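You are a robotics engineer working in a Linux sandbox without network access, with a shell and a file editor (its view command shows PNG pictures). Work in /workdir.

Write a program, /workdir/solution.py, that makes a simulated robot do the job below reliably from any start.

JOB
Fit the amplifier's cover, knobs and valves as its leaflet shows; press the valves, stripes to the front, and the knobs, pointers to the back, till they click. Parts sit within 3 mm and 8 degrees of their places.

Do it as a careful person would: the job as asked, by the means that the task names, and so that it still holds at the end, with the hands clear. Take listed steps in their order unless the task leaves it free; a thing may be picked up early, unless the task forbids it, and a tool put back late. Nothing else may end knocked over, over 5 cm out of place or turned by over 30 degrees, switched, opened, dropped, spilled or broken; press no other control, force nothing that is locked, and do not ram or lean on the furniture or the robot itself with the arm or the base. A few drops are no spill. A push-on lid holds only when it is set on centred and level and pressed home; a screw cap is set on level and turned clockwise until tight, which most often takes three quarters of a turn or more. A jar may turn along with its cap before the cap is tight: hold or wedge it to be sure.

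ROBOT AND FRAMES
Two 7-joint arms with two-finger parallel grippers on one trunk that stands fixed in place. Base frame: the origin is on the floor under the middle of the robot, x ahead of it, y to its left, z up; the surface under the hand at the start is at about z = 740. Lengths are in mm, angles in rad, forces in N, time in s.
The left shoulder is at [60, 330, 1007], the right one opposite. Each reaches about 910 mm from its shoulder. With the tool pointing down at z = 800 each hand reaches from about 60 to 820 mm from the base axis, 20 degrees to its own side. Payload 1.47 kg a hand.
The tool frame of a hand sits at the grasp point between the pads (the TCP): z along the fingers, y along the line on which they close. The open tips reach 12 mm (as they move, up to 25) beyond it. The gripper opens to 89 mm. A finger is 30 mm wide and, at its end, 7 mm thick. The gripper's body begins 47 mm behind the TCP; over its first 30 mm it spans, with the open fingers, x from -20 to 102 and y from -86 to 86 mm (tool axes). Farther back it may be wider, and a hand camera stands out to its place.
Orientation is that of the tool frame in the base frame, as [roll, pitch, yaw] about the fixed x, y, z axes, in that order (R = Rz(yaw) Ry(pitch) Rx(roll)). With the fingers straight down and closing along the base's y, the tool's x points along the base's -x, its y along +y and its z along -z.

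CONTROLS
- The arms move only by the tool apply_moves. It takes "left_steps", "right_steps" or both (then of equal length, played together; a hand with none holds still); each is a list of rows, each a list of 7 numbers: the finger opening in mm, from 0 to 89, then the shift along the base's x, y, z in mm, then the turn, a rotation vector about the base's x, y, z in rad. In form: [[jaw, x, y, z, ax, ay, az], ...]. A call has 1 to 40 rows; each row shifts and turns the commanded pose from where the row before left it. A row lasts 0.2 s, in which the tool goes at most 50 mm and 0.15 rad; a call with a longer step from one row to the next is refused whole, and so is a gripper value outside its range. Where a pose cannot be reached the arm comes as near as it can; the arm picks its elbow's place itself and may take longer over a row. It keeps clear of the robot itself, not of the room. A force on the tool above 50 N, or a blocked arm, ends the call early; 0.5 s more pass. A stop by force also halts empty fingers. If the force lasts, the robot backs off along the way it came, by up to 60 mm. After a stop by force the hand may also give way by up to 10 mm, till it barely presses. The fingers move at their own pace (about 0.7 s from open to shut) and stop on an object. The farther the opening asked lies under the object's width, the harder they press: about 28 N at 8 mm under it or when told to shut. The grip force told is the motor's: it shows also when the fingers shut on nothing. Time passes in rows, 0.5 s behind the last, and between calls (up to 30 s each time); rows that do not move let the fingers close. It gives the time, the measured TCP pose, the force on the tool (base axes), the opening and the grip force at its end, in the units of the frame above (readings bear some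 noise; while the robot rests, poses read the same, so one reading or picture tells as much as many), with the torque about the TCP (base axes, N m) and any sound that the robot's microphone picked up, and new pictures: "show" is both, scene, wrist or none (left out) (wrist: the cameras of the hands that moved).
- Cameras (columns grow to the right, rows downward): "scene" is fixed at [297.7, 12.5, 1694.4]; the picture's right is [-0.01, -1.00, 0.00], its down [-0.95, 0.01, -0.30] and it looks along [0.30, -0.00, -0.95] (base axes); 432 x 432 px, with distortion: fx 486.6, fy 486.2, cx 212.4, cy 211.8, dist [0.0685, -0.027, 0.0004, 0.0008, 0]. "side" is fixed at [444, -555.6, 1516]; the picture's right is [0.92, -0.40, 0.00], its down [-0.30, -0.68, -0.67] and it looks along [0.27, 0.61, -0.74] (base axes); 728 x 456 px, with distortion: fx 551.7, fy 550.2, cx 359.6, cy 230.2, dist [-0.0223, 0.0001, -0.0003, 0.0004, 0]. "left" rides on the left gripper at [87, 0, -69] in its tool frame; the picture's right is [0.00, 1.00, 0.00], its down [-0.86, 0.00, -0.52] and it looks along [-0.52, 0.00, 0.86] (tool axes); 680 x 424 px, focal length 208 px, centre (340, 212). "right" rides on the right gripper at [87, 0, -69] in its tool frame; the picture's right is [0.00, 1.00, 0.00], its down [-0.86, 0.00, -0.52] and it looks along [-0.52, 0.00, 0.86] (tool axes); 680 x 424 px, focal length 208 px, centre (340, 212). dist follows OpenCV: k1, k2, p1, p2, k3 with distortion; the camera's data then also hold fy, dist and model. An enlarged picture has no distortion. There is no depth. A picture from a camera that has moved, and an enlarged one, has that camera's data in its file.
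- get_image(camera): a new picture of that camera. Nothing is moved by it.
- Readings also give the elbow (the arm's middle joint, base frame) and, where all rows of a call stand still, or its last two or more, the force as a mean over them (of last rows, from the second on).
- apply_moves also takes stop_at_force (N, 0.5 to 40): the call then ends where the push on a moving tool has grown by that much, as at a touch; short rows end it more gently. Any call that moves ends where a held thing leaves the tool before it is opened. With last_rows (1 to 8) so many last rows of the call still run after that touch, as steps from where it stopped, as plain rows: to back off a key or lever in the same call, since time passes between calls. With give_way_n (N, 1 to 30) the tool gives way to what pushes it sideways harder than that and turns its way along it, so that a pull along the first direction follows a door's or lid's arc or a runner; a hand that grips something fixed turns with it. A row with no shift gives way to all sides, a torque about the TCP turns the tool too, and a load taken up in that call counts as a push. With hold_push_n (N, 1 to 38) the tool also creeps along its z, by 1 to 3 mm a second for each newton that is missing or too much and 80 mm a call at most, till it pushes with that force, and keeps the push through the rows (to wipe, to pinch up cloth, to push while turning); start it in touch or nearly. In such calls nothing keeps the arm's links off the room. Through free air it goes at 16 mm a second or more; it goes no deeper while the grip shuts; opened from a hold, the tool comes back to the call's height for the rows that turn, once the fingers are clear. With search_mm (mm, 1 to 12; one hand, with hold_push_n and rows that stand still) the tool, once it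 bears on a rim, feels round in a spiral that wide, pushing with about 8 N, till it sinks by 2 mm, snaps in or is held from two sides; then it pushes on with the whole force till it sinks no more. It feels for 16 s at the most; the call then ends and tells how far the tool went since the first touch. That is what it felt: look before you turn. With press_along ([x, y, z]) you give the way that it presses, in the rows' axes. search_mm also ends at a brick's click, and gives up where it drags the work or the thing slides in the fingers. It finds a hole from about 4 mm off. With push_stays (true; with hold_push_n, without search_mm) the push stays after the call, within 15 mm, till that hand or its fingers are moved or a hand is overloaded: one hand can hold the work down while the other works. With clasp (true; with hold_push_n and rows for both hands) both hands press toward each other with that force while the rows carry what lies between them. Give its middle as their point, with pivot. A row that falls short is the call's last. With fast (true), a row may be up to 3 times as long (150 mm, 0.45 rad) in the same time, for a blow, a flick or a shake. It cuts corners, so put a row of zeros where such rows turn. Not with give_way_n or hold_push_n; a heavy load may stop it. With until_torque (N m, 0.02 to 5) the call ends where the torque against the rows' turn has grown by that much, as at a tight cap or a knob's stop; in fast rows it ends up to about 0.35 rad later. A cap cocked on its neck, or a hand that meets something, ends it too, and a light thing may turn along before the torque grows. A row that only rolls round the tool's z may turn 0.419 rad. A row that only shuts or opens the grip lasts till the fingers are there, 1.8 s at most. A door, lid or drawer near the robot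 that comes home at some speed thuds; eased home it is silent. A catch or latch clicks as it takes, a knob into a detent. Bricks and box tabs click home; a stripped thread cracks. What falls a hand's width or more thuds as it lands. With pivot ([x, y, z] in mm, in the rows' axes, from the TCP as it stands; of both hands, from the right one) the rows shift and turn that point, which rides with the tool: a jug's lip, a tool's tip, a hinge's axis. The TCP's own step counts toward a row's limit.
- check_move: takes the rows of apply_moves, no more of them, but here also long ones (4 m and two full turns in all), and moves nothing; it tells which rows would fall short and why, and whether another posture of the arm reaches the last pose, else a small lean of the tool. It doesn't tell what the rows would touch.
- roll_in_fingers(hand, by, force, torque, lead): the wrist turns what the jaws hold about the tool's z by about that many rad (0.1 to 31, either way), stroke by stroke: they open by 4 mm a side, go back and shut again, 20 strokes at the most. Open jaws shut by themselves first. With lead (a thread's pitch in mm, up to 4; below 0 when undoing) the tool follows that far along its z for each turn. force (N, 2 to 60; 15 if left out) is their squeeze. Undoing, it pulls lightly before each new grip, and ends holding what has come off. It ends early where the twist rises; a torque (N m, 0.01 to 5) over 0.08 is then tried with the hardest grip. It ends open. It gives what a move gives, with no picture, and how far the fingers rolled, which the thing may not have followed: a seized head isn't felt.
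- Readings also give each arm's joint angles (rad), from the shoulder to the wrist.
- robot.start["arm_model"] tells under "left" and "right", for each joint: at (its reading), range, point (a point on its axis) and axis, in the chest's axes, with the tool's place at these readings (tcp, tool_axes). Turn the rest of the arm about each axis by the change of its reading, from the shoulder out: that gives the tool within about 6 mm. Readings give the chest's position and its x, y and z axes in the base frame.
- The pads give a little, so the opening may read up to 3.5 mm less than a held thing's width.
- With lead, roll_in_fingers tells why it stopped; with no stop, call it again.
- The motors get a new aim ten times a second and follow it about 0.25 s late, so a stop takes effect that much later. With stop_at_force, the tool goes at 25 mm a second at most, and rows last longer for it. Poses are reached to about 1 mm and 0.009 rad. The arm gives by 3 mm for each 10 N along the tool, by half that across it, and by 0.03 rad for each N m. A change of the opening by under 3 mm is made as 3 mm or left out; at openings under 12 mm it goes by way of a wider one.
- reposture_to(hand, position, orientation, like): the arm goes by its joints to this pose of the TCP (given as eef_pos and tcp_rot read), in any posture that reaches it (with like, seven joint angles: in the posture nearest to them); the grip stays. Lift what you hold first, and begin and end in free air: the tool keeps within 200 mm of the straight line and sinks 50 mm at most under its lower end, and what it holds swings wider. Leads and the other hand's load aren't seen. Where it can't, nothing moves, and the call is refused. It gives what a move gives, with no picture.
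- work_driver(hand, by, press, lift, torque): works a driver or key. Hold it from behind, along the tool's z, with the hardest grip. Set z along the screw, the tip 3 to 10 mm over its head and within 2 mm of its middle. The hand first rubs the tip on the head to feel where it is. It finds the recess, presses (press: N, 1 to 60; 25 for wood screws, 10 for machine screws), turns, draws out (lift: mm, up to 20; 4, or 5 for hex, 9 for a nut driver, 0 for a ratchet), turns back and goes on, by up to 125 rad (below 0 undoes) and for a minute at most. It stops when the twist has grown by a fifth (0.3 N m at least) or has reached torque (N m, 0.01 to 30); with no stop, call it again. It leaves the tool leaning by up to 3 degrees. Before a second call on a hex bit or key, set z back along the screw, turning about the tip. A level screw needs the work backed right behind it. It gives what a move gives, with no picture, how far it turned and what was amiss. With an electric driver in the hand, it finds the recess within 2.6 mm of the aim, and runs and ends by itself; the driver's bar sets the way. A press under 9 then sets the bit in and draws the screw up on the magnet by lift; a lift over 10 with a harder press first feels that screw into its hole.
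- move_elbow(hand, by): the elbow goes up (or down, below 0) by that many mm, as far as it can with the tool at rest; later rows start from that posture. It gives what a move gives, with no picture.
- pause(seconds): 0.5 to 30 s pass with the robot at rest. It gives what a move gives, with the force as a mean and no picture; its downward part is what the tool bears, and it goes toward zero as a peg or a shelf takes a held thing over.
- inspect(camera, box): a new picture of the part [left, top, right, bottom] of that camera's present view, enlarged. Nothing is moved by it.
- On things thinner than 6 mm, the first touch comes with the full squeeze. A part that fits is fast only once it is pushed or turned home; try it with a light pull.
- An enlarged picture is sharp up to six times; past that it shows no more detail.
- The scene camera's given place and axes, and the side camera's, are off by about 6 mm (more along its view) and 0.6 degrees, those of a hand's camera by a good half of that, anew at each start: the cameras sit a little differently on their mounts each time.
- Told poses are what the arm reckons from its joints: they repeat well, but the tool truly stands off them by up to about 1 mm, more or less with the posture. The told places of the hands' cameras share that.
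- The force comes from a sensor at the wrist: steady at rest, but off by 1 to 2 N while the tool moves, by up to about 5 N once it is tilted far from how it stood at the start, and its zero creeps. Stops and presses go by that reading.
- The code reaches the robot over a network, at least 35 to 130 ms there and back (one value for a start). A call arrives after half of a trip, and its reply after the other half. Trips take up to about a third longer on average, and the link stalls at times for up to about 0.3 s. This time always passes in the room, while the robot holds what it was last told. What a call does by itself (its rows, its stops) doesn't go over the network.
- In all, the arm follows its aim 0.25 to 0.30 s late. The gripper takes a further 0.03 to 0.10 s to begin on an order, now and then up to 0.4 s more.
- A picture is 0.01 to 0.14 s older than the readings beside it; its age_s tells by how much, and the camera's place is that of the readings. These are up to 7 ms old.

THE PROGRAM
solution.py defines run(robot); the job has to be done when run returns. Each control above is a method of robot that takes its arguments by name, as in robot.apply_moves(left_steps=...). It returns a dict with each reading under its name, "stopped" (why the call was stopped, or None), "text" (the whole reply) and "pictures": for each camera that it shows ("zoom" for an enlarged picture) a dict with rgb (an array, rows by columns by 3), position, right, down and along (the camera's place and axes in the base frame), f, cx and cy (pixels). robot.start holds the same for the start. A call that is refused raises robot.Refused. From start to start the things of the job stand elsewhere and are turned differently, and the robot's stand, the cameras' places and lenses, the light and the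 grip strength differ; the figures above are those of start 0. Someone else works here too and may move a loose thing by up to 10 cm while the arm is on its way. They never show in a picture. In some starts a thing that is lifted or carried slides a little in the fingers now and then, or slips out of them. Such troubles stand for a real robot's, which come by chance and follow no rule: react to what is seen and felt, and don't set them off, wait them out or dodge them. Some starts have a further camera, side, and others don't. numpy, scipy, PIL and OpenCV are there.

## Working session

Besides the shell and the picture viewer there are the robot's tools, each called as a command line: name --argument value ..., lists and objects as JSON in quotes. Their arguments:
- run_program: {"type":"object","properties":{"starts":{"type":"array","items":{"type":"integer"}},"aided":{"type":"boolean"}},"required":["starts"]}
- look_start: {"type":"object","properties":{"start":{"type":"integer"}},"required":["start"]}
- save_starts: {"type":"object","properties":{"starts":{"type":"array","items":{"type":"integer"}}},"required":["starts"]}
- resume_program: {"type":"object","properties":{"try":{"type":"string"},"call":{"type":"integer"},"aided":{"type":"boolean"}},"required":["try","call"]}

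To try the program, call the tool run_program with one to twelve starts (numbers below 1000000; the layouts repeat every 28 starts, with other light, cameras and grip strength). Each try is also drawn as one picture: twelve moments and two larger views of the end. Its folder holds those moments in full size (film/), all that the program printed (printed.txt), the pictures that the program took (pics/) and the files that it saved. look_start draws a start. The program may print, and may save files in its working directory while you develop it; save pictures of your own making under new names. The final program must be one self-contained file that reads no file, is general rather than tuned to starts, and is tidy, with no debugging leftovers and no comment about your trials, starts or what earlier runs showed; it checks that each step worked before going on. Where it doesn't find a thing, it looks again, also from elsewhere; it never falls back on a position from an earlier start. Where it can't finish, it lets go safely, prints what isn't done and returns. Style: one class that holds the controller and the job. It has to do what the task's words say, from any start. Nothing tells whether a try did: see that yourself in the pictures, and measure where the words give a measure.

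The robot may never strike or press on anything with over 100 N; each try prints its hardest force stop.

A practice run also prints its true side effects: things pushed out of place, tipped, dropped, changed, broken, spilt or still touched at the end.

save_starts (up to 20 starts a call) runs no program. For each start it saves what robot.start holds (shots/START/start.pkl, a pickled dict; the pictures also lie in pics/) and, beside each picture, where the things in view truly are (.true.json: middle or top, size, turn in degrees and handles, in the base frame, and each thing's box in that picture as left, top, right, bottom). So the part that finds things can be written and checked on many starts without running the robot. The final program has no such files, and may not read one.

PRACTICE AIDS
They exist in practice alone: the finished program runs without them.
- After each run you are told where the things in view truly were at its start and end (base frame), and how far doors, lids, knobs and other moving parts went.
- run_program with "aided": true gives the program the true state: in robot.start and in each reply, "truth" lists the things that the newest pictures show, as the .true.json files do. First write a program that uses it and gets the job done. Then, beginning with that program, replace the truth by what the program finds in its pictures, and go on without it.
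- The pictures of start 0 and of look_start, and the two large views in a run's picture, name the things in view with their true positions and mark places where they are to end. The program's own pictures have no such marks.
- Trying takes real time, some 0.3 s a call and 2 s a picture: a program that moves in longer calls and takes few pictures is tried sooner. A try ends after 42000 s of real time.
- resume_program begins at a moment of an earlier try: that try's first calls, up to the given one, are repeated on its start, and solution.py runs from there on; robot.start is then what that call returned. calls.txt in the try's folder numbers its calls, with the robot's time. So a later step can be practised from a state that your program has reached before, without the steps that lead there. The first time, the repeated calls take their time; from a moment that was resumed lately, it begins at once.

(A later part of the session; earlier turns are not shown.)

```bash
cd /workdir && cat src/0_head.py src/1_arm.py src/2_plan.py
```

```text
"""Fits the valve amplifier's cover, knobs and valves in the order of its leaflet.

Things are found by matching the edges of their models in the pictures: roughly with the
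scene camera, exactly with the camera of the hand that handles them. Each grasp is planned
for both ends of its way, and each part is pressed in straight until it clicks.

Lengths are in mm, angles in rad, forces in N. A pose is a 4 x 4 matrix. The amplifier's
frame has its origin under its middle and its front towards -y. A part's frame has its origin
in the middle of the face it sits on, and is parallel to the amplifier's once it is fitted.
"""

import contextlib
import itertools
from types import SimpleNamespace as Record

import cv2
import numpy as np
from scipy.spatial.transform import Rotation

DEG = np.pi / 180
TURN = 2 * np.pi
UP = np.array([0.0, 0.0, 1.0])
TABLE = 740.0
SIDES = {"left": 1, "right": -1}
# How far from a shoulder a thing on the table can be taken, and how far the tool may lean.
REACH, MOST_LEAN = 830.0, 45 * DEG
# The square of ground that is surveyed: its middle, half its side, and the side of one cell.
MIDDLE, SURVEYED, CELL = np.array([560.0, 50.0]), 520.0, 0.8

# half, radius, height: outer shape. lead: how far it slides onto its seat. stem: what sticks
# out under its origin. rest: its origin's height where it waits. It is gripped `grip` above
# its origin, `bite` behind the fingertips, with no corner of a finger lower than `floor`.
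# It is looked at with the hand `vantage` aside. wobble: how many degrees it tends to tip in
# the fingers, across and along the pads.
# A valve has a base of radius `base`, and a pale disc inside its glass at the height `disc`.
KINDS = {
    "cover": Record(half=(28, 25), radius=0, height=46.7, lead=42, stem=0, rest=0, vantage=-70,
                    grip=36, bite=14, floor=12, wobble=(0, 1)),
    "knob": Record(half=(0, 0), radius=12.3, height=17.6, lead=11, stem=0, rest=0, vantage=-40,
                   grip=9, bite=5, floor=3, wobble=(0, 0)),
    "large valve": Record(half=(0, 0), radius=19, height=78, lead=10, stem=10, rest=16, vantage=35,
                          grip=42, bite=11, floor=19, wobble=(2, 2), base=16, disc=57.3),
    "small valve": Record(half=(0, 0), radius=10.4, height=53, lead=10, stem=10, rest=16, vantage=35,
                          grip=31, bite=11, floor=18, wobble=(0, 2), base=11.5, disc=39.2),
    "rectifier valve": Record(half=(0, 0), radius=13, height=62, lead=10, stem=10, rest=16, vantage=35,
                              grip=37, bite=14, floor=18, wobble=(0, 2), base=14, disc=45.8),
}
AMPLIFIER, FINGERS = "amplifier", "fingers"
CHEEK, DECK, SOCKET_TOP = 43.2, 44.0, 55.0
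SEATS = (
    ("cover", 0, 36, DECK),
    ("knob", -70, -46, DECK), ("knob", 70, -46, DECK),
    ("large valve", -62, 30, SOCKET_TOP), ("large valve", 62, 30, SOCKET_TOP),
    ("small valve", -40, -18, SOCKET_TOP), ("small valve", 40, -18, SOCKET_TOP),
    ("rectifier valve", 0, -42, SOCKET_TOP),
)
# The leans of a grasp. A knob takes no upright one, as a fingertip's corner is to press it.
LEANS = np.array([0, -7, 7, -14, 14, -21, 21, -28, 28, -36, 36]) * DEG
TOOL_DOWN = np.diag([-1.0, 1.0, -1.0, 1.0])
# How much wider than a part the fingers stand before they take it and after they leave it.
TAKING_PLAY, LEAVING_PLAY = 14.0, 7.0
# Where a part is tried, along the tool's x and y, as long as it misses its seat.
ASIDES = ((0, 0), (0, 0), (1.1, 0), (-1.1, 0), (0, 0.9), (0, -0.9), (2, 0), (-2, 0))
# Raised where a step didn't work; the job then looks afresh and tries again, so many times.
Mishap, PATIENCE = RuntimeError, 8


def pose_of(shift=(0, 0, 0), turn=(0, 0, 0)):
    """The pose with this position and this rotation vector."""
    pose = np.eye(4)
    pose[:3, :3] = cv2.Rodrigues(np.array(turn, float))[0]
    pose[:3, 3] = shift
    return pose


def upright(x=0.0, y=0.0, z=0.0, yaw=0.0):
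    return pose_of((x, y, z), (0, 0, yaw))


def raised(pose, by):
    return upright(z=by) @ pose


def inverse(pose):
    return np.linalg.inv(pose)


def carry(pose, points):
    """Points given in a pose's frame, in the frame that the pose is given in."""
    return np.asarray(points, float) @ pose[:3, :3].T + pose[:3, 3]


def step_between(start, goal):
    """Shift and rotation vector, in fixed axes, that lead from one pose to another."""
    turn = Rotation.from_matrix(goal[:3, :3] @ start[:3, :3].T).as_rotvec()
    return np.r_[goal[:3, 3] - start[:3, 3], turn]


def stepped(pose, step):
    result = pose_of(turn=step[3:]) @ pose
    result[:3, 3] = pose[:3, 3] + step[:3]
    return result


def yaw_of(pose):
    return np.arctan2(pose[1, 0], pose[0, 0])


def wrapped(angle):
    return (angle + np.pi) % TURN - np.pi


def length(vectors):
    return np.linalg.norm(vectors, axis=-1)


def grid(*axes):
    return np.array(list(itertools.product(*axes)), float)


def block(pose, half, top, radius=0.0, bottom=0.0):
    """A solid along a pose's z: a rectangle with these half sides, widened by `radius`."""
    return Record(frame=inverse(pose), half=np.array(half, float), radius=radius,
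                  bottom=bottom, top=top)


def gap(solid, points):
    """How far points are from a solid; below zero inside it."""
    local = carry(solid.frame, points)
    beyond = np.abs(local[..., :2]) - solid.half
    aside = length(np.maximum(beyond, 0)) + np.minimum(beyond.max(-1), 0) - solid.radius
    along = np.maximum(local[..., 2] - solid.top, solid.bottom - local[..., 2])
    return np.maximum(aside, along)


def hides(solid, eye, points):
    """Which points a solid hides from an eye."""
    start = carry(solid.frame, eye)
    rays = carry(solid.frame, points) - start + 1e-9
    reach = solid.half + solid.radius
    ends = (np.array([[*-reach, solid.bottom], [*reach, solid.top]])[:, None] - start) / rays
    enter, leave = ends.min(0).max(-1), ends.max(0).min(-1)
    if solid.radius:
        flat = (rays[:, :2] ** 2).sum(1)
        middle = -rays[:, :2] @ start[:2] / flat
        spread = middle ** 2 - (start[:2] @ start[:2] - solid.radius ** 2) / flat
        spread = np.sqrt(np.maximum(spread, 0))
        enter, leave = np.maximum(enter, middle - spread), np.minimum(leave, middle + spread)
    return np.maximum(enter, 0) < np.minimum(leave, 1 - 4 / length(rays))


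# A model's outline is an array of edge points. Each row holds the point, the edge's direction,
# the way to the middle of the patch that it bounds, and whether that patch is LIGHT or DARK.
LIGHT, DARK, EITHER = 1, -1, 0


def stroke(start, end, inward, tone, count):
    points = np.linspace(start, end, 2 * count + 1)[1::2]
    way = np.subtract(end, start)
    return np.c_[points, np.tile([*way / length(way), *inward, tone], (count, 1))]


def ring(centre, radius, tone, count):
    angles = (np.arange(count) + 0.5) * TURN / count
    out = np.c_[np.cos(angles), np.sin(angles), np.zeros(count)]
    return np.c_[centre + radius * out, np.cross(UP, out), -radius * out, np.full(count, tone)]


def bar(start, end, aside, tone, count):
    """A painted bar from start to end, with `aside` leading from its middle to one side."""
    start, end, aside = (np.array(vector, float) for vector in (start, end, aside))
    return np.vstack([stroke(start + aside, end + aside, -aside, tone, count),
                      stroke(start - aside, end - aside, aside, tone, count),
                      stroke(start - aside / 2, start + aside / 2, (end - start) / 8, tone, 2)])


def facing(edges, eye):
    """Which points of a ring lie on the side of their cylinder that an eye sees."""
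    return ((edges[:, :3] - eye) * edges[:, 6:9]).sum(1) > 0


def flanks(eye, low, high, count):
    """The two sides of a dark drum between two (radius, height) rims, as an eye sees them."""
    sides = []
    for side in (-1, 1):
        angle = np.arctan2(eye[1], eye[0]) + side * np.arccos(min(1, low[0] / length(eye[:2])))
        out = np.array([np.cos(angle), np.sin(angle), 0])
        ends = [radius * out + (0, 0, height) for radius, height in (low, high)]
        sides.append(stroke(*ends, -out, DARK, count))
    return np.vstack(sides)


def box_outline(eye, centre, half):
    """The edges of a dark box as an eye sees it. Those of its top count most: no shadow blurs them."""
    edges = []
    axes = np.diag(half)
    for along, one, other in ((0, 1, 2), (1, 2, 0), (2, 0, 1)):
        for faces in itertools.product((axes[one], -axes[one]), (axes[other], -axes[other])):
            middle = centre + faces[0] + faces[1]
            shown = sum((eye - middle) @ face > 0 for face in faces)
            if shown:
                edges.append(stroke(middle - 0.92 * axes[along], middle + 0.92 * axes[along],
                                    centre - middle, DARK if shown == 1 else EITHER,
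                                    12 if middle[2] > centre[2] else 5))
    return np.vstack(edges)


def coarser_than(size, edges):
    return edges[length(edges[:, 6:9]) > size]


def carry_edges(pose, edges):
    turn = pose[:3, :3].T
    return np.c_[carry(pose, edges[:, :3]), edges[:, 3:6] @ turn, edges[:, 6:9] @ turn, edges[:, 9]]


class AmplifierFitter:
    """The controller of both arms, and the job."""

    def __init__(self, robot):
        self.robot = robot
        self.reading = robot.start
        self.aim = {hand: self.tool(hand) for hand in SIDES}
        self.jaw = {hand: 89.0 for hand in SIDES}
        self.arms = {hand: self.measure_arm(hand) for hand in SIDES}
        self.working_hand = None
        self.mounts = {hand: inverse(self.tool(hand)) @ self.view_of(picture).pose
                       for hand, picture in robot.start["pictures"].items() if hand in SIDES}
        self.calibrated = set()
        self.scene_error = np.zeros(3)
        self.held = None
        self.clicked = False
        self.decoys = []
        self.clutter = None
        self.holders = {}
        self.amplifier = None
        self.parts = []
        self.seats = [Record(kind=kind, pose=upright(x, y, z), filled=False, fault="isn't fitted")
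                      for kind, x, y, z in SEATS]

    # ---------------------------------------------------------------- the arms

    def tool(self, hand):
        turn = Rotation.from_euler("xyz", self.reading[hand + "_tcp_rot"]).as_rotvec()
        return pose_of(self.reading[hand + "_eef_pos"], turn)

    def force(self, hand):
        return np.array(self.reading[hand + "_contact_force"], float)

    def opening(self, hand):
        return float(self.reading[hand + "_grip_width"])

    def measure_arm(self, hand):
        """The shoulder's place and the lengths that decide what an arm reaches."""
        model = self.robot.start["arm_model"][hand]
        shoulder, elbow, wrist = (np.array(model["point"][joint]) for joint in (0, 3, 5))
        to_tool = np.array(model["tcp"]) - wrist
        along = abs(to_tool @ model["axis"][6])
        return Record(shoulder=shoulder + self.robot.start["chest position"],
                      span=length(elbow - shoulder) + length(wrist - elbow),
                      along=along, aside=np.sqrt(to_tool @ to_tool - along ** 2))

    def posture(self, hand, tools):
        """Reach to spare, and the wrist's winding (0 to a full turn), at these tool poses."""
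        arm = self.arms[hand]
        local = np.einsum("...ji,...j->...i", tools[..., :3, :3], tools[..., :3, 3] - arm.shoulder)
        stretch = np.hypot(local[..., 2] - arm.along, length(local[..., :2]) - arm.aside)
        return arm.span - stretch, np.arctan2(-local[..., 1], -local[..., 0]) % TURN

    def bearing(self, hand, position):
        offset = position[:2] - self.arms[hand].shoulder[:2]
        return np.arctan2(offset[1], offset[0])

    def hanging(self, hand, position, winding):
        """The tool pointing down. At a winding of 0 its camera is on the shoulder's side."""
        return upright(*position, self.bearing(hand, np.asarray(position)) + winding) @ TOOL_DOWN

    def within_reach(self, hand, tool):
        """The same pose, leaning outwards as far as is needed to reach it."""
        bearing = self.bearing(hand, tool[:3, 3])
        lean = 0.5 * DEG * np.array([0, 0, 0, np.sin(bearing), -np.cos(bearing), 0])
        for _ in range(120):
            outwards = tool[:2, 2] @ (np.cos(bearing), np.sin(bearing))
            if self.posture(hand, tool)[0] >= 10 or outwards > np.sin(MOST_LEAN):
                break
            tool = stepped(tool, lean)
        return tool

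    def lean_and_winding(self, hand, tool, near):
        """A tool's orientation as a lean and the winding of the hanging pose that was leant."""
        axis = np.cross([0, 0, -1], tool[:3, 2])
        lean = axis * np.arccos(np.clip(-tool[2, 2], -1, 1)) / max(length(axis), 1e-9)
        heading = yaw_of(pose_of(turn=-lean) @ tool @ TOOL_DOWN)
        return np.r_[lean, near + wrapped(heading - self.bearing(hand, tool[:3, 3]) - near)]

    def send(self, hand, steps, **options):
        """Plays steps, and tells whether all of them ran."""
        rows = [[float(value) for value in (self.jaw[hand], *step)] for step in steps]
        for first in range(0, len(rows), 40):
            options[hand + "_steps"] = rows[first:first + 40]
            self.reading = self.robot.apply_moves(**options)
            self.clicked |= "snap" in str(self.reading.get("heard"))
            if self.reading["stopped"]:
                self.aim[hand] = self.tool(hand)
                return False
        return True

    def follow(self, hand, poses, pace=35.0, **options):
        """Leads the tool through poses and tells whether it arrived.

        Half of what it ends off by is made up in the next move.
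        """
        steps = []
        for start, goal in zip([self.aim[hand]] + poses, poses):
            step = step_between(start, goal)
            count = int(max(length(step[:3]) / pace, length(step[3:]) / 0.145)) + 1
            steps += [step / count] * count
        if not self.send(hand, steps + [np.zeros(6)], **options):
            return False
        miss = step_between(self.tool(hand), poses[-1])
        arrived = length(miss[:3]) < 20 and length(miss[3:]) < 0.2
        self.aim[hand] = stepped(self.tool(hand), arrived * miss / 2)
        return arrived

    def feel_to(self, hand, goal, limit=6.0):
        """Goes straight to a pose unless something is touched, and tells whether it arrived."""
        step = step_between(self.aim[hand], goal)
        shares = np.linspace(0, 1, int(length(step[:3]) / 12) + 2)[1:]
        poses = [self.within_reach(hand, stepped(self.aim[hand], step * share)) for share in shares]
        return self.follow(hand, poses, pace=5.0, stop_at_force=limit)

    def nudge(self, hand, goal, climb):
        """One small step up or down that also steers the tool onto the vertical of a pose."""
        step = 0.8 * step_between(self.tool(hand), goal)
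        step[2] = climb
        self.aim[hand] = stepped(self.aim[hand], step)
        return self.send(hand, [step])

    def settle(self, hand, goal, within):
        """Takes out what a move ended off by."""
        for _ in range(5):
            miss = step_between(self.tool(hand), goal)
            if length(miss[:2]) < within and abs(miss[2]) < 0.6:
                break
            self.nudge(hand, goal, 0.8 * miss[2])
        self.aim[hand] = self.tool(hand)

    def rise(self, hand, by, pace=15.0):
        heights = np.linspace(0, by, int(by / 12) + 2)[1:]
        poses = [self.within_reach(hand, raised(self.aim[hand], height)) for height in heights]
        return self.follow(hand, poses, pace)

    def travel(self, hand, goal):
        """Goes up, across and down, never past the wrist's stop. Tells whether it arrived."""
        start = self.aim[hand]
        wrist = np.pi + SIDES[hand] * self.reading[hand + "_joint angles"][6]
        first = np.r_[start[:3, 3], self.lean_and_winding(hand, start, wrist)]
        last = np.r_[goal[:3, 3], self.lean_and_winding(hand, goal, self.posture(hand, goal)[1])]
        corners = np.array([first, first, last, last])
        corners[1:3, 2] = max(first[2], last[2])
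        poses = []
        for here, there in zip(corners, corners[1:]):
            way = there - here
            count = int(np.ceil(max(length(way[:3]) / 28, length(way[3:]) / 0.1) - 0.1))
            for place in np.linspace(here, there, count + 1)[1:]:
                tool = stepped(self.hanging(hand, place[:3], place[6]), np.r_[0, 0, 0, place[3:6]])
                poses.append(self.within_reach(hand, tool))
        return self.follow(hand, poses[:-1] + [self.within_reach(hand, goal)])

    def set_jaw(self, hand, opening):
        self.jaw[hand] = float(np.clip(opening, 0, 89))
        self.send(hand, [np.zeros(6)] * 2)

    def park(self, hand):
        """Takes an empty hand to its own side, out of the other's way and the cameras' view."""
        self.rise(hand, max(0.0, TABLE + 200 - self.aim[hand][2, 3]), pace=35.0)
        place = self.arms[hand].shoulder + (300, 170 * SIDES[hand], 20)
        wrist = float(np.clip(self.reading[hand + "_joint angles"][6], -2.0, 2.0))
        goal = self.hanging(hand, place, np.pi + SIDES[hand] * wrist)
        if not self.travel(hand, goal):
            self.reading = self.robot.reposture_to(
                hand=hand, position=place.tolist(),
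                orientation=Rotation.from_matrix(goal[:3, :3]).as_euler("xyz").tolist(),
                like=[*self.robot.start[hand + "_joint angles"][:6], wrist])
            self.aim[hand] = self.tool(hand)
        self.lift_elbow(hand)
        if self.working_hand == hand:
            self.working_hand = None

    def lift_elbow(self, hand):
        """Brings an elbow that has swung aside back over the line from shoulder to tool."""
        bearing = self.bearing(hand, self.tool(hand)[:3, 3])
        elbow = np.array(self.reading[hand + "_elbow"]) - self.arms[hand].shoulder
        if abs(elbow @ (-np.sin(bearing), np.cos(bearing), 0)) > 70:
            self.reading = self.robot.move_elbow(hand=hand, by=250)

    def use(self, hand):
        if self.working_hand not in (None, hand):
            self.park(self.working_hand)
        self.working_hand = hand
        if hand not in self.calibrated and self.amplifier is not None:
            self.calibrate(hand)

    # ---------------------------------------------------------------- room for the hand

    @staticmethod
    def fingertip(opening):
        """How far the fingers reach beyond the TCP; they swing on links of 55 mm."""
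        return np.sqrt(55 ** 2 - (opening / 2 - 9) ** 2) - 31.0

    def gripper_boxes(self, opening):
        """The gripper as boxes in the tool frame, each as its spans in x, y and z."""
        pad, tip = opening / 2, self.fingertip(opening)
        finger = [((-16, 16), (pad, pad + 7), (tip - 41, tip)),
                  ((-8, 8), (pad + 7, pad + 14), (tip - 41, tip - 8)),
                  ((-15, 15), (pad + 2, pad + 20), (tip - 56, tip - 37)),
                  ((-9, 9), (pad + 15, pad + 35), (tip - 68, tip - 49)),
                  ((-8, 8), (50, 62 + 0.27 * opening), (-80, -43))]
        other = [(x, (-y[1], -y[0]), z) for x, y, z in finger]
        body = [((-26, 26), (-52, 52), (-90, -47)), ((-58, 70), (-20, 20), (-120, -80))]
        camera = [((70, 104), (-15, 15), (-88, -50))]
        return np.array(finger + other + body + camera, float)

    def gripper_points(self, opening):
        """Points on the gripper, densest on the faces that lead as it comes down."""
        points = []
        for x, y, z in self.gripper_boxes(opening):
            across = [np.linspace(*span, int((span[1] - span[0]) / 11) + 2) for span in (x, y)]
            points += itertools.product(*across, z[1:])
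            points += itertools.product(x, y, (z[0], z.mean()))
        return np.array(points)

    @staticmethod
    def solid_of(kind, pose):
        shape = KINDS[kind]
        return block(pose, shape.half, shape.height, shape.radius)

    def amplifier_solids(self, pose, but=None):
        solids = [block(pose, (95, 68), DECK), block(pose @ upright(y=36), (25, 22), 86)]
        for seat in self.seats:
            if "valve" in seat.kind:
                radius = KINDS[seat.kind].base + 2
                solids.append(block(pose @ seat.pose, (0, 0), 0, radius, DECK - SOCKET_TOP))
            if seat.filled and seat is not but:
                solids.append(self.solid_of(seat.kind, pose @ seat.pose))
        return solids

    def solids(self, but=None):
        """All that is known to stand on the table, but for one loose or seated part."""
        loose = [self.solid_of(part.kind, part.pose) for part in self.parts if part is not but]
        amplifier = [] if self.amplifier is None else self.amplifier_solids(self.amplifier, but)
        return loose + amplifier + list(self.holders.values())

    def clutter_depth(self, points):
        """How far points lie inside the ground that other people's things take up."""
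        if self.clutter is None:
            return np.full(points.shape[:-1], -100.0)
        cells = np.rint((points[..., :2] - MIDDLE + SURVEYED) / CELL).astype(int)
        cells = np.clip(cells, 0, len(self.clutter) - 1)
        return self.clutter[cells[..., 0], cells[..., 1]]

    def crowding(self, tools, opening, but):
        """A cost for each tool pose that grows as the gripper comes near to anything."""
        points = np.einsum("nij,mj->nmi", tools[:, :3, :3], self.gripper_points(opening))
        points += tools[:, None, :3, 3]
        room = np.min([gap(solid, points).min(1) for solid in self.solids(but)], axis=0)
        depth, height = self.clutter_depth(points), points[..., 2] - TABLE
        intrusion = np.minimum(depth + 15, 110 + 1.5 * np.maximum(depth, 0) - height).max(1)
        cost = 0.25 * np.maximum(8 - room, 0) ** 2 + 0.4 * np.clip(intrusion, 0, 60)
        return np.where((room < 1) | (height.min(1) < 0.5), np.inf, cost)

    def clear_height(self, start, goal):
        """The height above which the hand and its load pass freely between two places."""
        line = np.linspace(start[:2], goal[:2], 12)
        heights = TABLE + np.arange(0, 160, 4.0)
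        points = np.array([[(*place, height) for place in line] for height in heights])
        top = TABLE + (100 if self.clutter_depth(points[0]).max() > -70 else 30)
        for solid in self.solids():
            wide = Record(**{**vars(solid), "radius": solid.radius + 115})
            met = gap(wide if solid.frame[2, 2] > 0.9 else solid, points).min(1) <= 2
            top = max([top, *heights[met]])
        return top + 16

    def lowest(self, tool, opening):
        """The height of the lowest point of the gripper and of what it holds."""
        points = self.gripper_points(opening)
        if self.held:
            points = np.vstack([points, carry(self.held.pose, -KINDS[self.held.kind].stem * UP)])
        return carry(tool, points)[:, 2].min()

    def go_above(self, hand, tool, opening=None, least=TABLE):
        """Brings the hand and its load over all that is in the way, to above a tool pose."""
        floor = max(least, self.clear_height(self.aim[hand][:3, 3], tool[:3, 3]))
        lift = floor - self.lowest(self.aim[hand], self.opening(hand))
        hover = floor - self.lowest(self.within_reach(hand, tool), opening or self.opening(hand))
        if self.rise(hand, max(lift, 0)):
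            self.jaw[hand] = opening or self.jaw[hand]
            if self.travel(hand, raised(tool, max(hover, 0))):
                return
        raise Mishap(f"the {hand} hand was stopped on its way: {self.reading['stopped']}")

    # ---------------------------------------------------------------- choosing a grasp

    @staticmethod
    def width_of(kind, grasp):
        """A part's width between the fingers; a grasp is the tool's pose in the part's frame."""
        shape = KINDS[kind]
        if shape.radius:
            return 2 * shape.radius
        return (2 * shape.half[0], 2 * shape.half[1], shape.height)[np.abs(grasp[:3, 1]).argmax()]

    def grasps(self, kind):
        """Grasps from above, from all sides and leaning more or less."""
        shape = KINDS[kind]
        grasps = []
        for side in np.arange(0, 360, 10 if shape.radius else 90) * DEG:
            tip = self.fingertip(self.width_of(kind, upright(yaw=side)))
            for lean in LEANS[kind == "knob":]:
                corner = shape.bite * np.cos(lean) + 16 * abs(np.sin(lean))
                contact = upright(z=max(shape.grip, shape.floor + corner), yaw=side)
                grasps.append(contact @ pose_of(turn=(0, lean, 0)) @ TOOL_DOWN
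                              @ upright(z=shape.bite - tip))
        return np.array(grasps)

    @staticmethod
    def awkwardness(kind, grasps):
        """A cost for leaning grasps, and for those whose camera doesn't see a valve's stripe."""
        cost = (np.arccos(np.clip(-grasps[:, 2, 2], -1, 1)) / (11 * DEG)) ** 2
        if "valve" in kind:
            off_stripe = np.abs(np.arctan2(grasps[:, 0, 0], -grasps[:, 1, 0]))
            cost += np.interp(off_stripe / DEG, (0, 40, 70), (0, 0.5, 6))
        return cost

    def end_costs(self, part, pose, grasps, play, lift, but):
        """For each hand, what each grasp costs with the part at a pose and `lift` above it."""
        tools = pose @ grasps
        widths = np.array([self.width_of(part.kind, grasp) for grasp in grasps])
        crowding = np.zeros(len(grasps))
        for width in set(widths):
            crowding[widths == width] = self.crowding(tools[widths == width], width + play, but)
        costs = {}
        for hand in SIDES:
            spare, winding = self.posture(hand, tools)
            spare = np.minimum(spare, self.posture(hand, raised(tools, lift))[0])
            to_stop = (np.pi - np.abs(winding - np.pi)) / DEG
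            strain = np.interp(spare, (11, 20, 45), (9, 3, 0))
            strain += np.interp(to_stop, (20, 45), (4, 0))
            costs[hand] = np.where((spare < 11) | (to_stop < 20), np.inf, crowding + strain)
        return costs

    def plan(self, part, goal, but, grasps=None):
        """The cheapest hand and grasp that bring a part from where it is to a pose."""
        grasps = self.grasps(part.kind) if grasps is None else grasps
        taking = self.end_costs(part, part.pose, grasps, TAKING_PLAY, 20, but)
        leaving = self.end_costs(part, goal, grasps, LEAVING_PLAY, KINDS[part.kind].lead + 10, but)
        plans = []
        for hand in SIDES:
            swing = self.posture(hand, goal @ grasps)[1] - self.posture(hand, part.pose @ grasps)[1]
            costs = taking[hand] + leaving[hand] + self.awkwardness(part.kind, grasps)
            costs += 0.3 * np.abs(swing) + (hand != self.working_hand)
            best = costs.argmin()
            plans.append(Record(cost=costs[best], hand=hand, grasp=grasps[best], goal=goal))
        return min(plans, key=lambda plan: plan.cost)
```

```bash
cd /workdir && cat src/3_see.py src/4_find.py
```

```text
    # ---------------------------------------------------------------- what things look like

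    def outline(self, kind, eye, view):
        """A thing's edges in its own frame, as an eye at a place in that frame sees them."""
        if kind == AMPLIFIER:
            return self.amplifier_outline(eye, view)
        if kind == FINGERS:
            return self.finger_outline(view.opening)
        shape = KINDS[kind]
        if kind == "cover":
            half = np.array([*shape.half, shape.height / 2])
            return box_outline(eye, half * UP, half)
        if kind == "knob":
            foot, top = ring((0, 0, 0.3), 12.75, DARK, 40), ring((0, 0, 16.9), 10.85, DARK, 36)
            return np.vstack([foot[facing(foot, eye) == (eye[2] > 0)],
                              top[facing(top, eye) != (eye[2] > 17)],
                              flanks(eye, (11.6, 8), (11.1, 15), 3)])
        foot = ring((0, 0, 0.2), shape.base - 0.4, DARK, 48)
        disc = ring((0, 0, shape.disc), 0.714 * shape.base, EITHER, 32)
        disc[disc[:, :2] @ eye[:2] > 0.5 * shape.base * length(eye[:2]), 9] = LIGHT
        return np.vstack([foot[facing(foot, eye) == (eye[2] > 0)], disc,
                          flanks(eye, (shape.base - 0.3, 1), (shape.base - 0.1, 15), 5)])

    @staticmethod
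    def mark_outline(kind, eye):
        """The edges of a knob's pointer or a valve's stripe, if it faces the eye."""
        if kind == "knob" and eye[2] > 40:
            return bar((0, 0.9, 17.7), (0, 10.3, 17.7), (1.1, 0, 0), LIGHT, 7)
        if "valve" in kind:
            front = -KINDS[kind].base - 0.15
            if front - eye[1] > 0.4 * length(eye[:2]):
                return bar((0, front, 16.4), (0, front, 1), (1.95, 0, 0), LIGHT, 7)
        return np.zeros((0, 10))

    def amplifier_outline(self, eye, view):
        edges = []
        for x in (-85, 85):
            edges.append(stroke((x, -64, CHEEK), (x, 64, CHEEK), (x / 14, 0, 0), DARK, 8))
        for seat in self.seats:
            centre = seat.pose[:3, 3]
            if seat.kind == "knob":
                edges.append(bar(centre + (0, 22.5, 0), centre + (0, 15.5, 0), (1.4, 0, 0), DARK, 3))
            if seat.filled:
                edges.append(carry_edges(seat.pose, self.outline(seat.kind, eye - centre, view))[::2])
            elif "valve" in seat.kind:
                base = KINDS[seat.kind].base
                edges += [ring(centre - UP / 2, base + 1.9, LIGHT, 24), ring(centre, 3.7, DARK, 12)]
                edges += [ring(pin, 1.15, DARK, 4) for pin in ring(centre, 0.62 * base, 0, 8)[:, :3]]
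        return np.vstack(edges)

    def finger_outline(self, opening):
        pad, tip = opening / 2, self.fingertip(opening)
        one = np.vstack([
            stroke((-14.7, pad, tip - 30), (-14.7, pad, tip - 5), (9, 0, 0), DARK, 14),
            stroke((-11, pad, tip - 0.4), (11, pad, tip - 0.4), (0, 0, -9), DARK, 14),
            stroke((16, pad + 7, tip - 15), (16, pad + 7, tip - 4), (0, -4, 0), DARK, 10),
            stroke((14.5, pad + 2.5, tip), (14.5, pad + 6.5, tip), (0, 0, -4), DARK, 8)])
        return np.vstack([one, carry_edges(np.diag([1, -1, 1, 1]), one)])

    # ---------------------------------------------------------------- pictures

    @staticmethod
    def view_of(picture):
        pose = np.eye(4)
        pose[:3] = np.array([picture[key] for key in ("right", "down", "along", "position")]).T
        colours = picture["rgb"].astype(np.float32)
        return Record(pose=pose, focal=picture["f"], centre=np.array([picture["cx"], picture["cy"]]),
                      shade=0.7 * colours[..., 1] + 0.3 * colours[..., 2], slopes={},
                      size=np.array(colours.shape[1::-1]), gripper=[])

    @staticmethod
    def project(view, points):
        local = (points - view.pose[:3, 3]) @ view.pose[:3, :3]
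        return view.centre + view.focal * local[..., :2] / np.maximum(local[..., 2:], 1)

    def enlarge(self, camera, low, high):
        reply = self.robot.inspect(camera=camera, box=[int(value) for value in (*low, *high)])
        return self.view_of(reply["pictures"]["zoom"])

    def look(self, hand, point, radius):
        """A hand camera's enlarged view of what lies within a radius of a point."""
        tool, whole = self.tool(hand), self.view_of(self.robot.start["pictures"][hand])
        whole.pose = tool @ self.mounts[hand]
        axes = whole.pose[:3, :2].T
        corners = self.project(whole, point + radius * np.vstack([axes, -axes]))
        view = self.enlarge(hand, np.clip(corners.min(0), 0, whole.size - 40),
                            np.clip(corners.max(0), 40, whole.size))
        view.pose, view.opening = whole.pose, self.opening(hand)
        view.gripper = [block(tool @ upright(x.mean(), y.mean()), (np.ptp(x) / 2, np.ptp(y) / 2),
                              z[1], bottom=z[0])
                        for x, y, z in self.gripper_boxes(view.opening)[:-2]]
        return view

    def look_from_above(self):
        """The scene camera's enlarged views, joined into one that looks straight down."""
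        whole = self.view_of(self.robot.start["pictures"]["scene"])
        spans = [np.arange(middle - SURVEYED, middle + SURVEYED, CELL) for middle in MIDDLE]
        ground = np.stack(np.meshgrid(*spans, TABLE, indexing="ij"), -1)[:, :, 0]
        shade, weight = 0.0, 1e-6
        for corner in itertools.product((0, 0.31, 0.62), repeat=2):
            tile = self.enlarge("scene", whole.size * corner, whole.size * np.add(corner, 0.38))
            pixels = self.project(tile, ground - self.scene_error)
            share = self.sample(np.outer(*map(np.hanning, tile.shade.shape)), pixels)
            shade, weight = shade + share * self.sample(tile.shade, pixels), weight + share
        eye = whole.pose[:3, 3] + self.scene_error
        return Record(pose=upright(*eye, -TURN / 4) @ TOOL_DOWN, focal=(eye[2] - TABLE) / CELL,
                      centre=(eye - ground[0, 0])[1::-1] / CELL,
                      shade=(shade / weight).astype(np.float32), slopes={}, gripper=[])

    @staticmethod
    def slopes(view, blur):
        """The picture's gradient at about this blur, as the share by which an edge darkens it."""
        blur = 2 ** (round(2 * np.log2(max(blur, 0.7))) / 2)
        if blur not in view.slopes:
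            shade = cv2.GaussianBlur(view.shade, (0, 0), blur)
            level = cv2.GaussianBlur(view.shade, (0, 0), 4 * blur + 6) + 15
            view.slopes[blur] = np.dstack(np.gradient(shade)[::-1]) * (2.5 * blur / level)[..., None]
        return view.slopes[blur]

    @staticmethod
    def sample(image, pixels):
        return cv2.remap(image, pixels.astype(np.float32), None, cv2.INTER_LINEAR)

    # ---------------------------------------------------------------- matching models

    def edges_seen(self, view, kind, pose, screens=(), body=True, mark=False):
        """A thing's edges in the base frame, less those behind screens or in line with the gripper."""
        eye = view.pose[:3, 3]
        own_eye = carry(inverse(pose), eye)
        edges = [self.outline(kind, own_eye, view)] if body else []
        edges += [self.mark_outline(kind, own_eye)] if mark else []
        edges = carry_edges(pose, np.vstack(edges))
        for solid in screens:
            edges = edges[~hides(solid, eye, edges[:, :3])]
        for solid in view.gripper if kind != FINGERS else []:
            beyond = edges[:, :3] + (edges[:, :3] - eye) * (kind != "cover")
            edges = edges[~hides(solid, eye, beyond)]
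        if body and self.held and self.held.kind == kind:
            edges[:, 9] = EITHER
        return edges

    def inward_normals(self, view, edges):
        pixels = self.project(view, edges[:, :3])
        along = self.project(view, edges[:, :3] + 0.01 * edges[:, 3:6]) - pixels
        inward = self.project(view, edges[:, :3] + 0.01 * edges[:, 6:9]) - pixels
        normals = along[:, ::-1] * (-1, 1) / (length(along)[:, None] + 1e-12)
        return normals * np.sign((normals * inward).sum(1))[:, None]

    @staticmethod
    def scale(view, pose):
        """Pixels to the millimetre at a pose."""
        return view.focal / max(20.0, (pose[:3, 3] - view.pose[:3, 3]) @ view.pose[:3, 2])

    def scan(self, view, edges, shifts, blur):
        """How well the edges lie on the picture's, from -1 to 1, after each of these shifts."""
        if len(edges) < 6:
            return np.full(len(shifts), -1.0)
        pixels = self.project(view, edges[:, :3] + shifts[:, None])
        slopes = self.sample(self.slopes(view, blur), pixels)
        agree = ((slopes * self.inward_normals(view, edges)).sum(-1) / (length(slopes) + 0.02)) ** 3
        tones = edges[:, 9]
        return np.where(tones == EITHER, 1.3 * np.abs(agree) - 0.3, tones * agree).mean(1)

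    def trace(self, view, edges, reach):
        """For each model edge, the nearest fitting edge of the picture within `reach` pixels."""
        pixels, normals = self.project(view, edges[:, :3]), self.inward_normals(view, edges)
        offsets = np.linspace(-reach, reach, 41)
        stretch = edges[:, 3:6] * length(edges[:, 6:9])[:, None]
        lines = [self.project(view, edges[:, None, :3] + share * stretch[:, None])
                 + offsets[:, None] * normals[:, None] for share in np.linspace(-0.08, 0.08, 5)]
        slopes = np.mean([self.sample(self.slopes(view, reach / 5), line) for line in lines], 0)
        across = (slopes * normals[:, None]).sum(-1)
        across = np.where(edges[:, 9:] == EITHER, np.abs(across), edges[:, 9:] * across)
        across = cv2.GaussianBlur(across, (0, 1), 10 / reach)
        peaks = (across > np.roll(across, 1, 1)) & (across >= np.roll(across, -1, 1))
        peaks &= (across > 0.03) & (across > 0.8 * length(slopes))
        peaks[:, [0, -1]] = False
        merit = peaks * np.sqrt(np.abs(across)) * np.exp(-(offsets / reach) ** 2)
        return Record(pixels=pixels, normals=normals, offsets=offsets[merit.argmax(1)],
                      found=peaks.any(1))

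    def fit(self, view, kind, pose, slack, reach, pivot=None, screens=(), body=True, mark=False):
        """Moves a model onto the picture's edges from up to `reach` mm away.

        `slack` tells how far it is likely to be off along and about the pivot's axes. Gives the
        pose and the share of the model's edges that the picture bears out.
        """
        pivot = pose if pivot is None else pivot
        start, slack = inverse(pivot) @ pose, np.array(slack) * (1, 1, 1, DEG, DEG, DEG)
        scale = self.scale(view, pose)
        finest = max(2.0, 0.9 * scale)
        change = np.zeros(6)

        def posed(amounts):
            return pivot @ pose_of(*np.split(amounts * slack, 2)) @ start

        for span in [*np.geomspace(max(reach * scale, finest), finest, 6), finest]:
            edges = self.edges_seen(view, kind, pose, screens, body, mark)
            edges = coarser_than(0.55 * span / scale, edges)
            if len(edges) < 12:
                return Record(pose=pose, quality=0.0)
            traced = self.trace(view, edges, span)
            points = carry(inverse(pose), edges[:, :3])
            targets = traced.pixels + traced.offsets[:, None] * traced.normals
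            for leeway in (span, span / 2, span / 4):
                trials = [posed(change + nudge) for nudge in np.vstack([np.zeros(6), 1e-3 * np.eye(6)])]
                moved = self.project(view, np.array([carry(trial, points) for trial in trials]))
                misses = ((moved - targets) * traced.normals).sum(-1)
                effect = (misses[1:] - misses[0]) / 1e-3
                weights = traced.found / (1 + (misses[0] / leeway) ** 2) ** 2 / (finest / 3) ** 2
                change -= np.linalg.solve(effect * weights @ effect.T + np.eye(6),
                                          effect * weights @ misses[0] + change)
            pose = posed(change)
        borne_out = traced.found & (np.abs(misses[0]) < 0.45 * finest)
        return Record(pose=pose, quality=borne_out.sum() / max(len(edges), 36))

    def fit_standing(self, view, kind, pose, reach, screens=()):
        """Like fit, for a thing that stands upright at the height of the given pose."""
        if kind == AMPLIFIER:
            screens = [*screens, *self.amplifier_solids(pose)]
        slack = (8, 8, 1, 0, 0, 8) if kind in (AMPLIFIER, "cover") else (8, 8, 1, 0.4, 0.4, 0)
        match = self.fit(view, kind, pose, slack, reach, screens=screens)
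        middle = (SOCKET_TOP if kind == AMPLIFIER else KINDS[kind].height / 2) * UP
        eye, ray = view.pose[:3, 3], carry(match.pose, middle) - view.pose[:3, 3]
        place = eye + ray * (carry(pose, middle) - eye)[2] / ray[2] - middle
        return Record(pose=upright(*place, yaw_of(match.pose)), quality=match.quality)

    def guesses(self, view, kind, centre, radius, step):
        """Upright poses within a radius of a place that fit a picture, the most likely first."""
        period, size = {AMPLIFIER: (TURN, 55), "cover": (np.pi, 22)}.get(kind, (DEG, 1))
        height = TABLE + (0 if kind == AMPLIFIER else KINDS[kind].rest)
        distance = length(view.pose[:3, 3] - (*centre[:2], height))
        tiles = int(np.ceil(radius / (distance * step / 25)))
        half = radius / tiles
        shifts = grid(*[np.arange(-half, half, step) + step / 2] * 2, [0])
        guesses = []
        for tile in grid(*[np.linspace(half - radius, radius - half, tiles)] * 2):
            for yaw in np.arange(0, period, step / size):
                pose = upright(*centre[:2] + tile, height, yaw)
                edges = coarser_than(1.5 * step, self.edges_seen(view, kind, pose))
                scores = self.scan(view, edges[::len(edges) // 50 + 1], shifts,
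                                   0.45 * step * self.scale(view, pose))
                for _ in range(1 if period > DEG else 5):
                    best = shifts[scores.argmax()]
                    guesses.append((scores.max(), upright(*best) @ pose))
                    scores[length(shifts - best) < 3 * step] = -1
        return [pose for _, pose in sorted(guesses, key=lambda guess: -guess[0])]

    def seek(self, view, kind, centre, radius, screens=(), count=4):
        """The best matches of an upright thing within a radius of a place, the best first."""
        step = 4.0 if kind == AMPLIFIER else np.clip(radius / 14, 1, 3 if kind == "cover" else 2)
        chosen = []
        for pose in self.guesses(view, kind, centre, radius, step):
            apart = [step_between(pose, other) for other in chosen]
            if all(length(way[:3]) > 3 * step or abs(way[5]) > 25 * DEG for way in apart):
                chosen.append(pose)
            if len(chosen) == count:
                break
        if kind == "cover":
            chosen += [pose @ upright(yaw=TURN / 4) for pose in chosen]
        matches = [self.fit_standing(view, kind, pose, 1.5 * step, screens) for pose in chosen]
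        return sorted(matches, key=lambda match: -match.quality)

    def mark_contrast(self, view, kind, pose, screens):
        """By what share a part's mark would be lighter than both its sides, were it at this pose."""
        edges = self.edges_seen(view, kind, pose, screens, body=False, mark=True)
        if len(edges) < 12:
            return 0.0
        across = edges[:, None, :3] + np.array([0.55, -0.55])[:, None] * edges[:, None, 6:9]
        inside, outside = self.sample(view.shade, self.project(view, across)).T
        return np.percentile((inside - outside) / (inside + 10), 30)

    def find_mark(self, view, kind, pose, screens=(), within=180):
        """A round part's pose turned about its axis onto its mark; None if that isn't seen."""
        trials = [pose @ upright(yaw=yaw) for yaw in np.arange(-within, within, 3) * DEG]
        scores = [self.mark_contrast(view, kind, trial, screens) for trial in trials]
        if max(scores) < 0.2:
            return None
        slack = (1, 1, 0, 0, 0, 8) if kind == "knob" else (0, 0, 0.5, 0, 0, 8)
        mark = self.fit(view, kind, trials[np.argmax(scores)], slack, 1.2, screens=screens,
                        body=False, mark=True)
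        return pose @ upright(yaw=yaw_of(inverse(pose) @ mark.pose))


    # ---------------------------------------------------------------- finding things

    def open_seats(self, kind):
        return [seat for seat in self.seats if seat.kind == kind and not seat.filled]

    def loose(self, kind):
        return [part for part in self.parts if part.kind == kind]

    def missing(self, kind):
        return len(self.loose(kind)) < len(self.open_seats(kind))

    def survey(self):
        """Finds the amplifier and the loose parts afresh."""
        view = self.look_from_above()
        self.amplifier, self.parts = None, []
        self.take_stock(view, MIDDLE, SURVEYED - 40)
        self.map_clutter(view)

    def sweep(self, kind):
        """Looks over the table with the hands' cameras until nothing of a kind is missing."""
        for x, y in itertools.product((600, 380), (400, 180, -40, -260)):
            if self.missing(kind):
                hand, place = "left" if y > 0 else "right", np.array([x + 60, y, TABLE])
                self.use(hand)
                self.go_and_see(hand, place, np.pi, -60, 240)
                self.take_stock(self.look(hand, place, 230), place, 170)

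    def take_stock(self, view, centre, radius):
        """Adds the things that are still missing, as far as a view shows them."""
        if self.amplifier is None:
            match = self.seek(view, AMPLIFIER, centre, radius - 80, count=8)[0]
            if match.quality < 0.42:
                return
            self.amplifier = match.pose
        for kind in ("small valve", "rectifier valve", "large valve", "cover", "knob"):
            matches = self.seek(view, kind, centre, radius, count=24) if self.missing(kind) else []
            rated = [(self.credit(view, kind, match), match.pose) for match in matches]
            for credit, pose in sorted(rated, key=lambda rating: -rating[0]):
                free = all(gap(solid, carry(pose, 14 * UP)) > 8 for solid in self.solids())
                if free and credit > 0.35 and self.missing(kind):
                    self.parts.append(Record(kind=kind, pose=pose, examined=False))
            if "valve" in kind and len(self.loose(kind)) == 2:
                self.note_holder(kind)

    def credit(self, view, kind, match):
        """How far a match is to be trusted.

        A part lies within reach, a knob shows its pointer, and the cover's top is plain.
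        """
        place = match.pose[:3, 3]
        nearest = min(length((place - arm.shoulder)[:2]) for arm in self.arms.values())
        if nearest > REACH or place[0] < 200:
            return 0.0
        credit = match.quality - 0.12 * sum(length(place - decoy) < 15 for decoy in self.decoys)
        if kind == "knob":
            contrasts = [self.mark_contrast(view, kind, match.pose @ upright(yaw=yaw), ())
                         for yaw in np.arange(0, 360, 6) * DEG]
            return credit + min(max(contrasts), 0.45) - 0.27
        if kind == "cover":
            top = carry(match.pose, grid(*[np.arange(-18, 19, 2)] * 2, [KINDS[kind].height]))
            slopes = self.sample(self.slopes(view, 1.4), self.project(view, top[None]))
            return credit - 2 * np.mean(length(slopes) > 0.06)
        return credit - 0.1

    def note_holder(self, kind):
        """Two valves of a kind stand at the two ends of their holder."""
        one, other = (part.pose[:2, 3] for part in self.loose(kind))
        pose = upright(*(one + other) / 2, TABLE, np.arctan2(*(other - one)[::-1]))
        margin = KINDS[kind].base + 8
        if length(other - one) < 170:
            self.holders[kind] = block(pose, (length(other - one) / 2 + margin, margin), 16)

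    def map_clutter(self, view):
        """Marks the ground where the picture is busy with things that aren't the job's."""
        busy = (length(self.slopes(view, 1.4)) > 0.09).astype(np.uint8)
        for solid in self.solids():
            x, y = solid.half + solid.radius + 6
            corners = list(itertools.product((-x, x), (-y, y), (solid.bottom, solid.top)))
            pixels = self.project(view, carry(inverse(solid.frame), corners))
            cv2.fillConvexPoly(busy, cv2.convexHull(pixels.astype(np.int32)), 0)
        disc = cv2.getStructuringElement(cv2.MORPH_ELLIPSE, (29, 29))
        busy = cv2.morphologyEx(cv2.morphologyEx(busy, cv2.MORPH_CLOSE, disc), cv2.MORPH_OPEN, disc)
        inside, outside = (cv2.distanceTransform(mask, cv2.DIST_L2, 5) for mask in (busy, 1 - busy))
        self.clutter = CELL * np.clip(inside - outside, -500, 500)

    def go_and_see(self, hand, point, winding, aside, height):
        """Brings the empty hand above a point, `aside` from it on the camera's side."""
        tool = self.hanging(hand, point, np.clip(winding, 40 * DEG, 320 * DEG)) @ upright(x=aside)
        self.go_above(hand, tool, 89.0, TABLE + height)

    def calibrate(self, hand):
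        """Finds how a hand's camera really sits: from the fingers and from the level amplifier."""
        middle, shoulder = carry(self.amplifier, DECK * UP), self.arms[hand].shoulder
        place = shoulder + (middle - shoulder) * min(1, 780 / length(middle - shoulder))
        winding = 90 * DEG if self.posture(hand, self.aim[hand])[1] < np.pi else 270 * DEG
        self.go_and_see(hand, place, winding, 0, 175)
        self.sight_fingers(hand)
        surveyed, tool = self.amplifier, self.tool(hand)
        view = self.locate_amplifier(hand, middle, 125)
        match = self.fit(view, AMPLIFIER, self.amplifier, (5, 5, 5, 1, 1, 2), 4,
                         screens=self.amplifier_solids(self.amplifier))
        if match.quality > 0.55:
            level = pose_of(turn=np.cross(match.pose[:3, 2], UP) @ tool[:3, :3])
            self.mounts[hand] = level @ self.mounts[hand]
            too_high = (tool @ level @ inverse(tool) @ match.pose)[2, 3] - TABLE
            self.mounts[hand][:3, 3] *= 1 - 0.7 * too_high / max(60, (view.pose - tool)[2, 3])
        error = step_between(surveyed, self.amplifier)
        if not self.calibrated and length(error[:3]) < 40 and abs(error[5]) < 3 * DEG:
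            self.correct_survey(error[:3])
        self.calibrated.add(hand)

    def sight_fingers(self, hand):
        tool, views = self.tool(hand), []
        for opening in (40, 56, 72, 89):
            self.set_jaw(hand, opening)
            views.append(self.look(hand, carry(tool, 5 * UP), opening / 2 + 20))
        shifts = grid(*[np.linspace(-12, 12, 21)] * 3)
        scores = sum(self.scan(view, self.edges_seen(view, FINGERS, tool), shifts, 2) for view in views)
        start = upright(*shifts[scores.argmax()]) @ tool
        match, view = max(((self.fit(view, FINGERS, start, (3, 3, 3, 0, 0, 0.3), 1.5), view)
                           for view in views), key=lambda sighting: sighting[0].quality)
        self.mounts[hand] = inverse(match.pose) @ view.pose

    def correct_survey(self, shift):
        """Moves all that the scene camera found by as much as it turned out to be off."""
        self.scene_error = self.scene_error + shift
        for part in self.parts:
            part.pose = upright(*shift) @ part.pose
        for holder in self.holders.values():
            holder.frame = holder.frame @ upright(*-shift)
        self.clutter = np.roll(self.clutter, np.rint(shift[:2] / CELL).astype(int), (0, 1))

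    def locate_amplifier(self, hand, point, radius):
        """Measures where the amplifier stands, unless the load hides it. Gives the view."""
        view = self.look(hand, point, radius)
        if len(self.edges_seen(view, AMPLIFIER, self.amplifier, self.screens(hand))) < 36:
            return view
        match = self.fit_standing(view, AMPLIFIER, self.amplifier, 3, self.load_solids(hand))
        for reach in (35, 130):
            if match.quality < 0.5:
                middle = carry(self.amplifier, DECK * UP)
                wider = self.look(hand, middle, 100 + reach)
                other = self.seek(wider, AMPLIFIER, middle, reach, self.load_solids(hand), 6)[0]
                if other.quality > match.quality + 0.1:
                    view, match = wider, other
        if match.quality < 0.4:
            raise Mishap("the amplifier isn't where it was seen")
        self.amplifier = match.pose
        return view

    def load_solids(self, hand):
        if not self.held:
            return []
        return [self.solid_of(self.held.kind, self.tool(hand) @ self.held.pose)]

    def screens(self, hand, but=None):
        return self.solids(but) + self.load_solids(hand)

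    def spot(self, hand, part, radius):
        """Measures a loose part with a hand's camera, and tells whether its turn was seen too."""
        shape, screens = KINDS[part.kind], self.solids(part)
        view = self.look(hand, carry(part.pose, shape.height / 2 * UP), 32 + radius + shape.half[0])
        match = max(self.fit_standing(view, part.kind, part.pose, 2, screens),
                    *self.seek(view, part.kind, part.pose[:3, 3], radius, screens, 5),
                    key=lambda match: match.quality)
        if match.quality < 0.45:
            self.decoys.append(part.pose[:3, 3])
            raise Mishap(f"a {part.kind} isn't where it was seen")
        if part.kind == "cover":
            flipped = abs(wrapped(yaw_of(match.pose) - yaw_of(part.pose))) > TURN / 4
            part.pose = match.pose @ upright(yaw=np.pi * flipped)
            return True
        marked = self.find_mark(view, part.kind, match.pose, screens)
        part.pose = upright(*match.pose[:3, 3], yaw_of(part.pose)) if marked is None else marked
        return marked is not None

    def examine(self, part):
        """Goes round a part until it is known exactly how it stands."""
        place = part.pose[:3, 3]
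        hand = min(SIDES, key=lambda hand: length(place - self.arms[hand].shoulder)
                   - 100 * (hand == self.working_hand))
        self.use(hand)
        windings = np.array([45, 315, 225, 135, 90, 180, 270]) * DEG
        if self.posture(hand, self.aim[hand])[1] > np.pi:
            windings = TURN - windings
        for winding in windings:
            self.go_and_see(hand, part.pose[:3, 3], winding, KINDS[part.kind].vantage, 90)
            if self.spot(hand, part, 18):
                part.examined = True
                return
        self.decoys.append(place)
        raise Mishap(f"no mark is to be seen on a {part.kind}")
```

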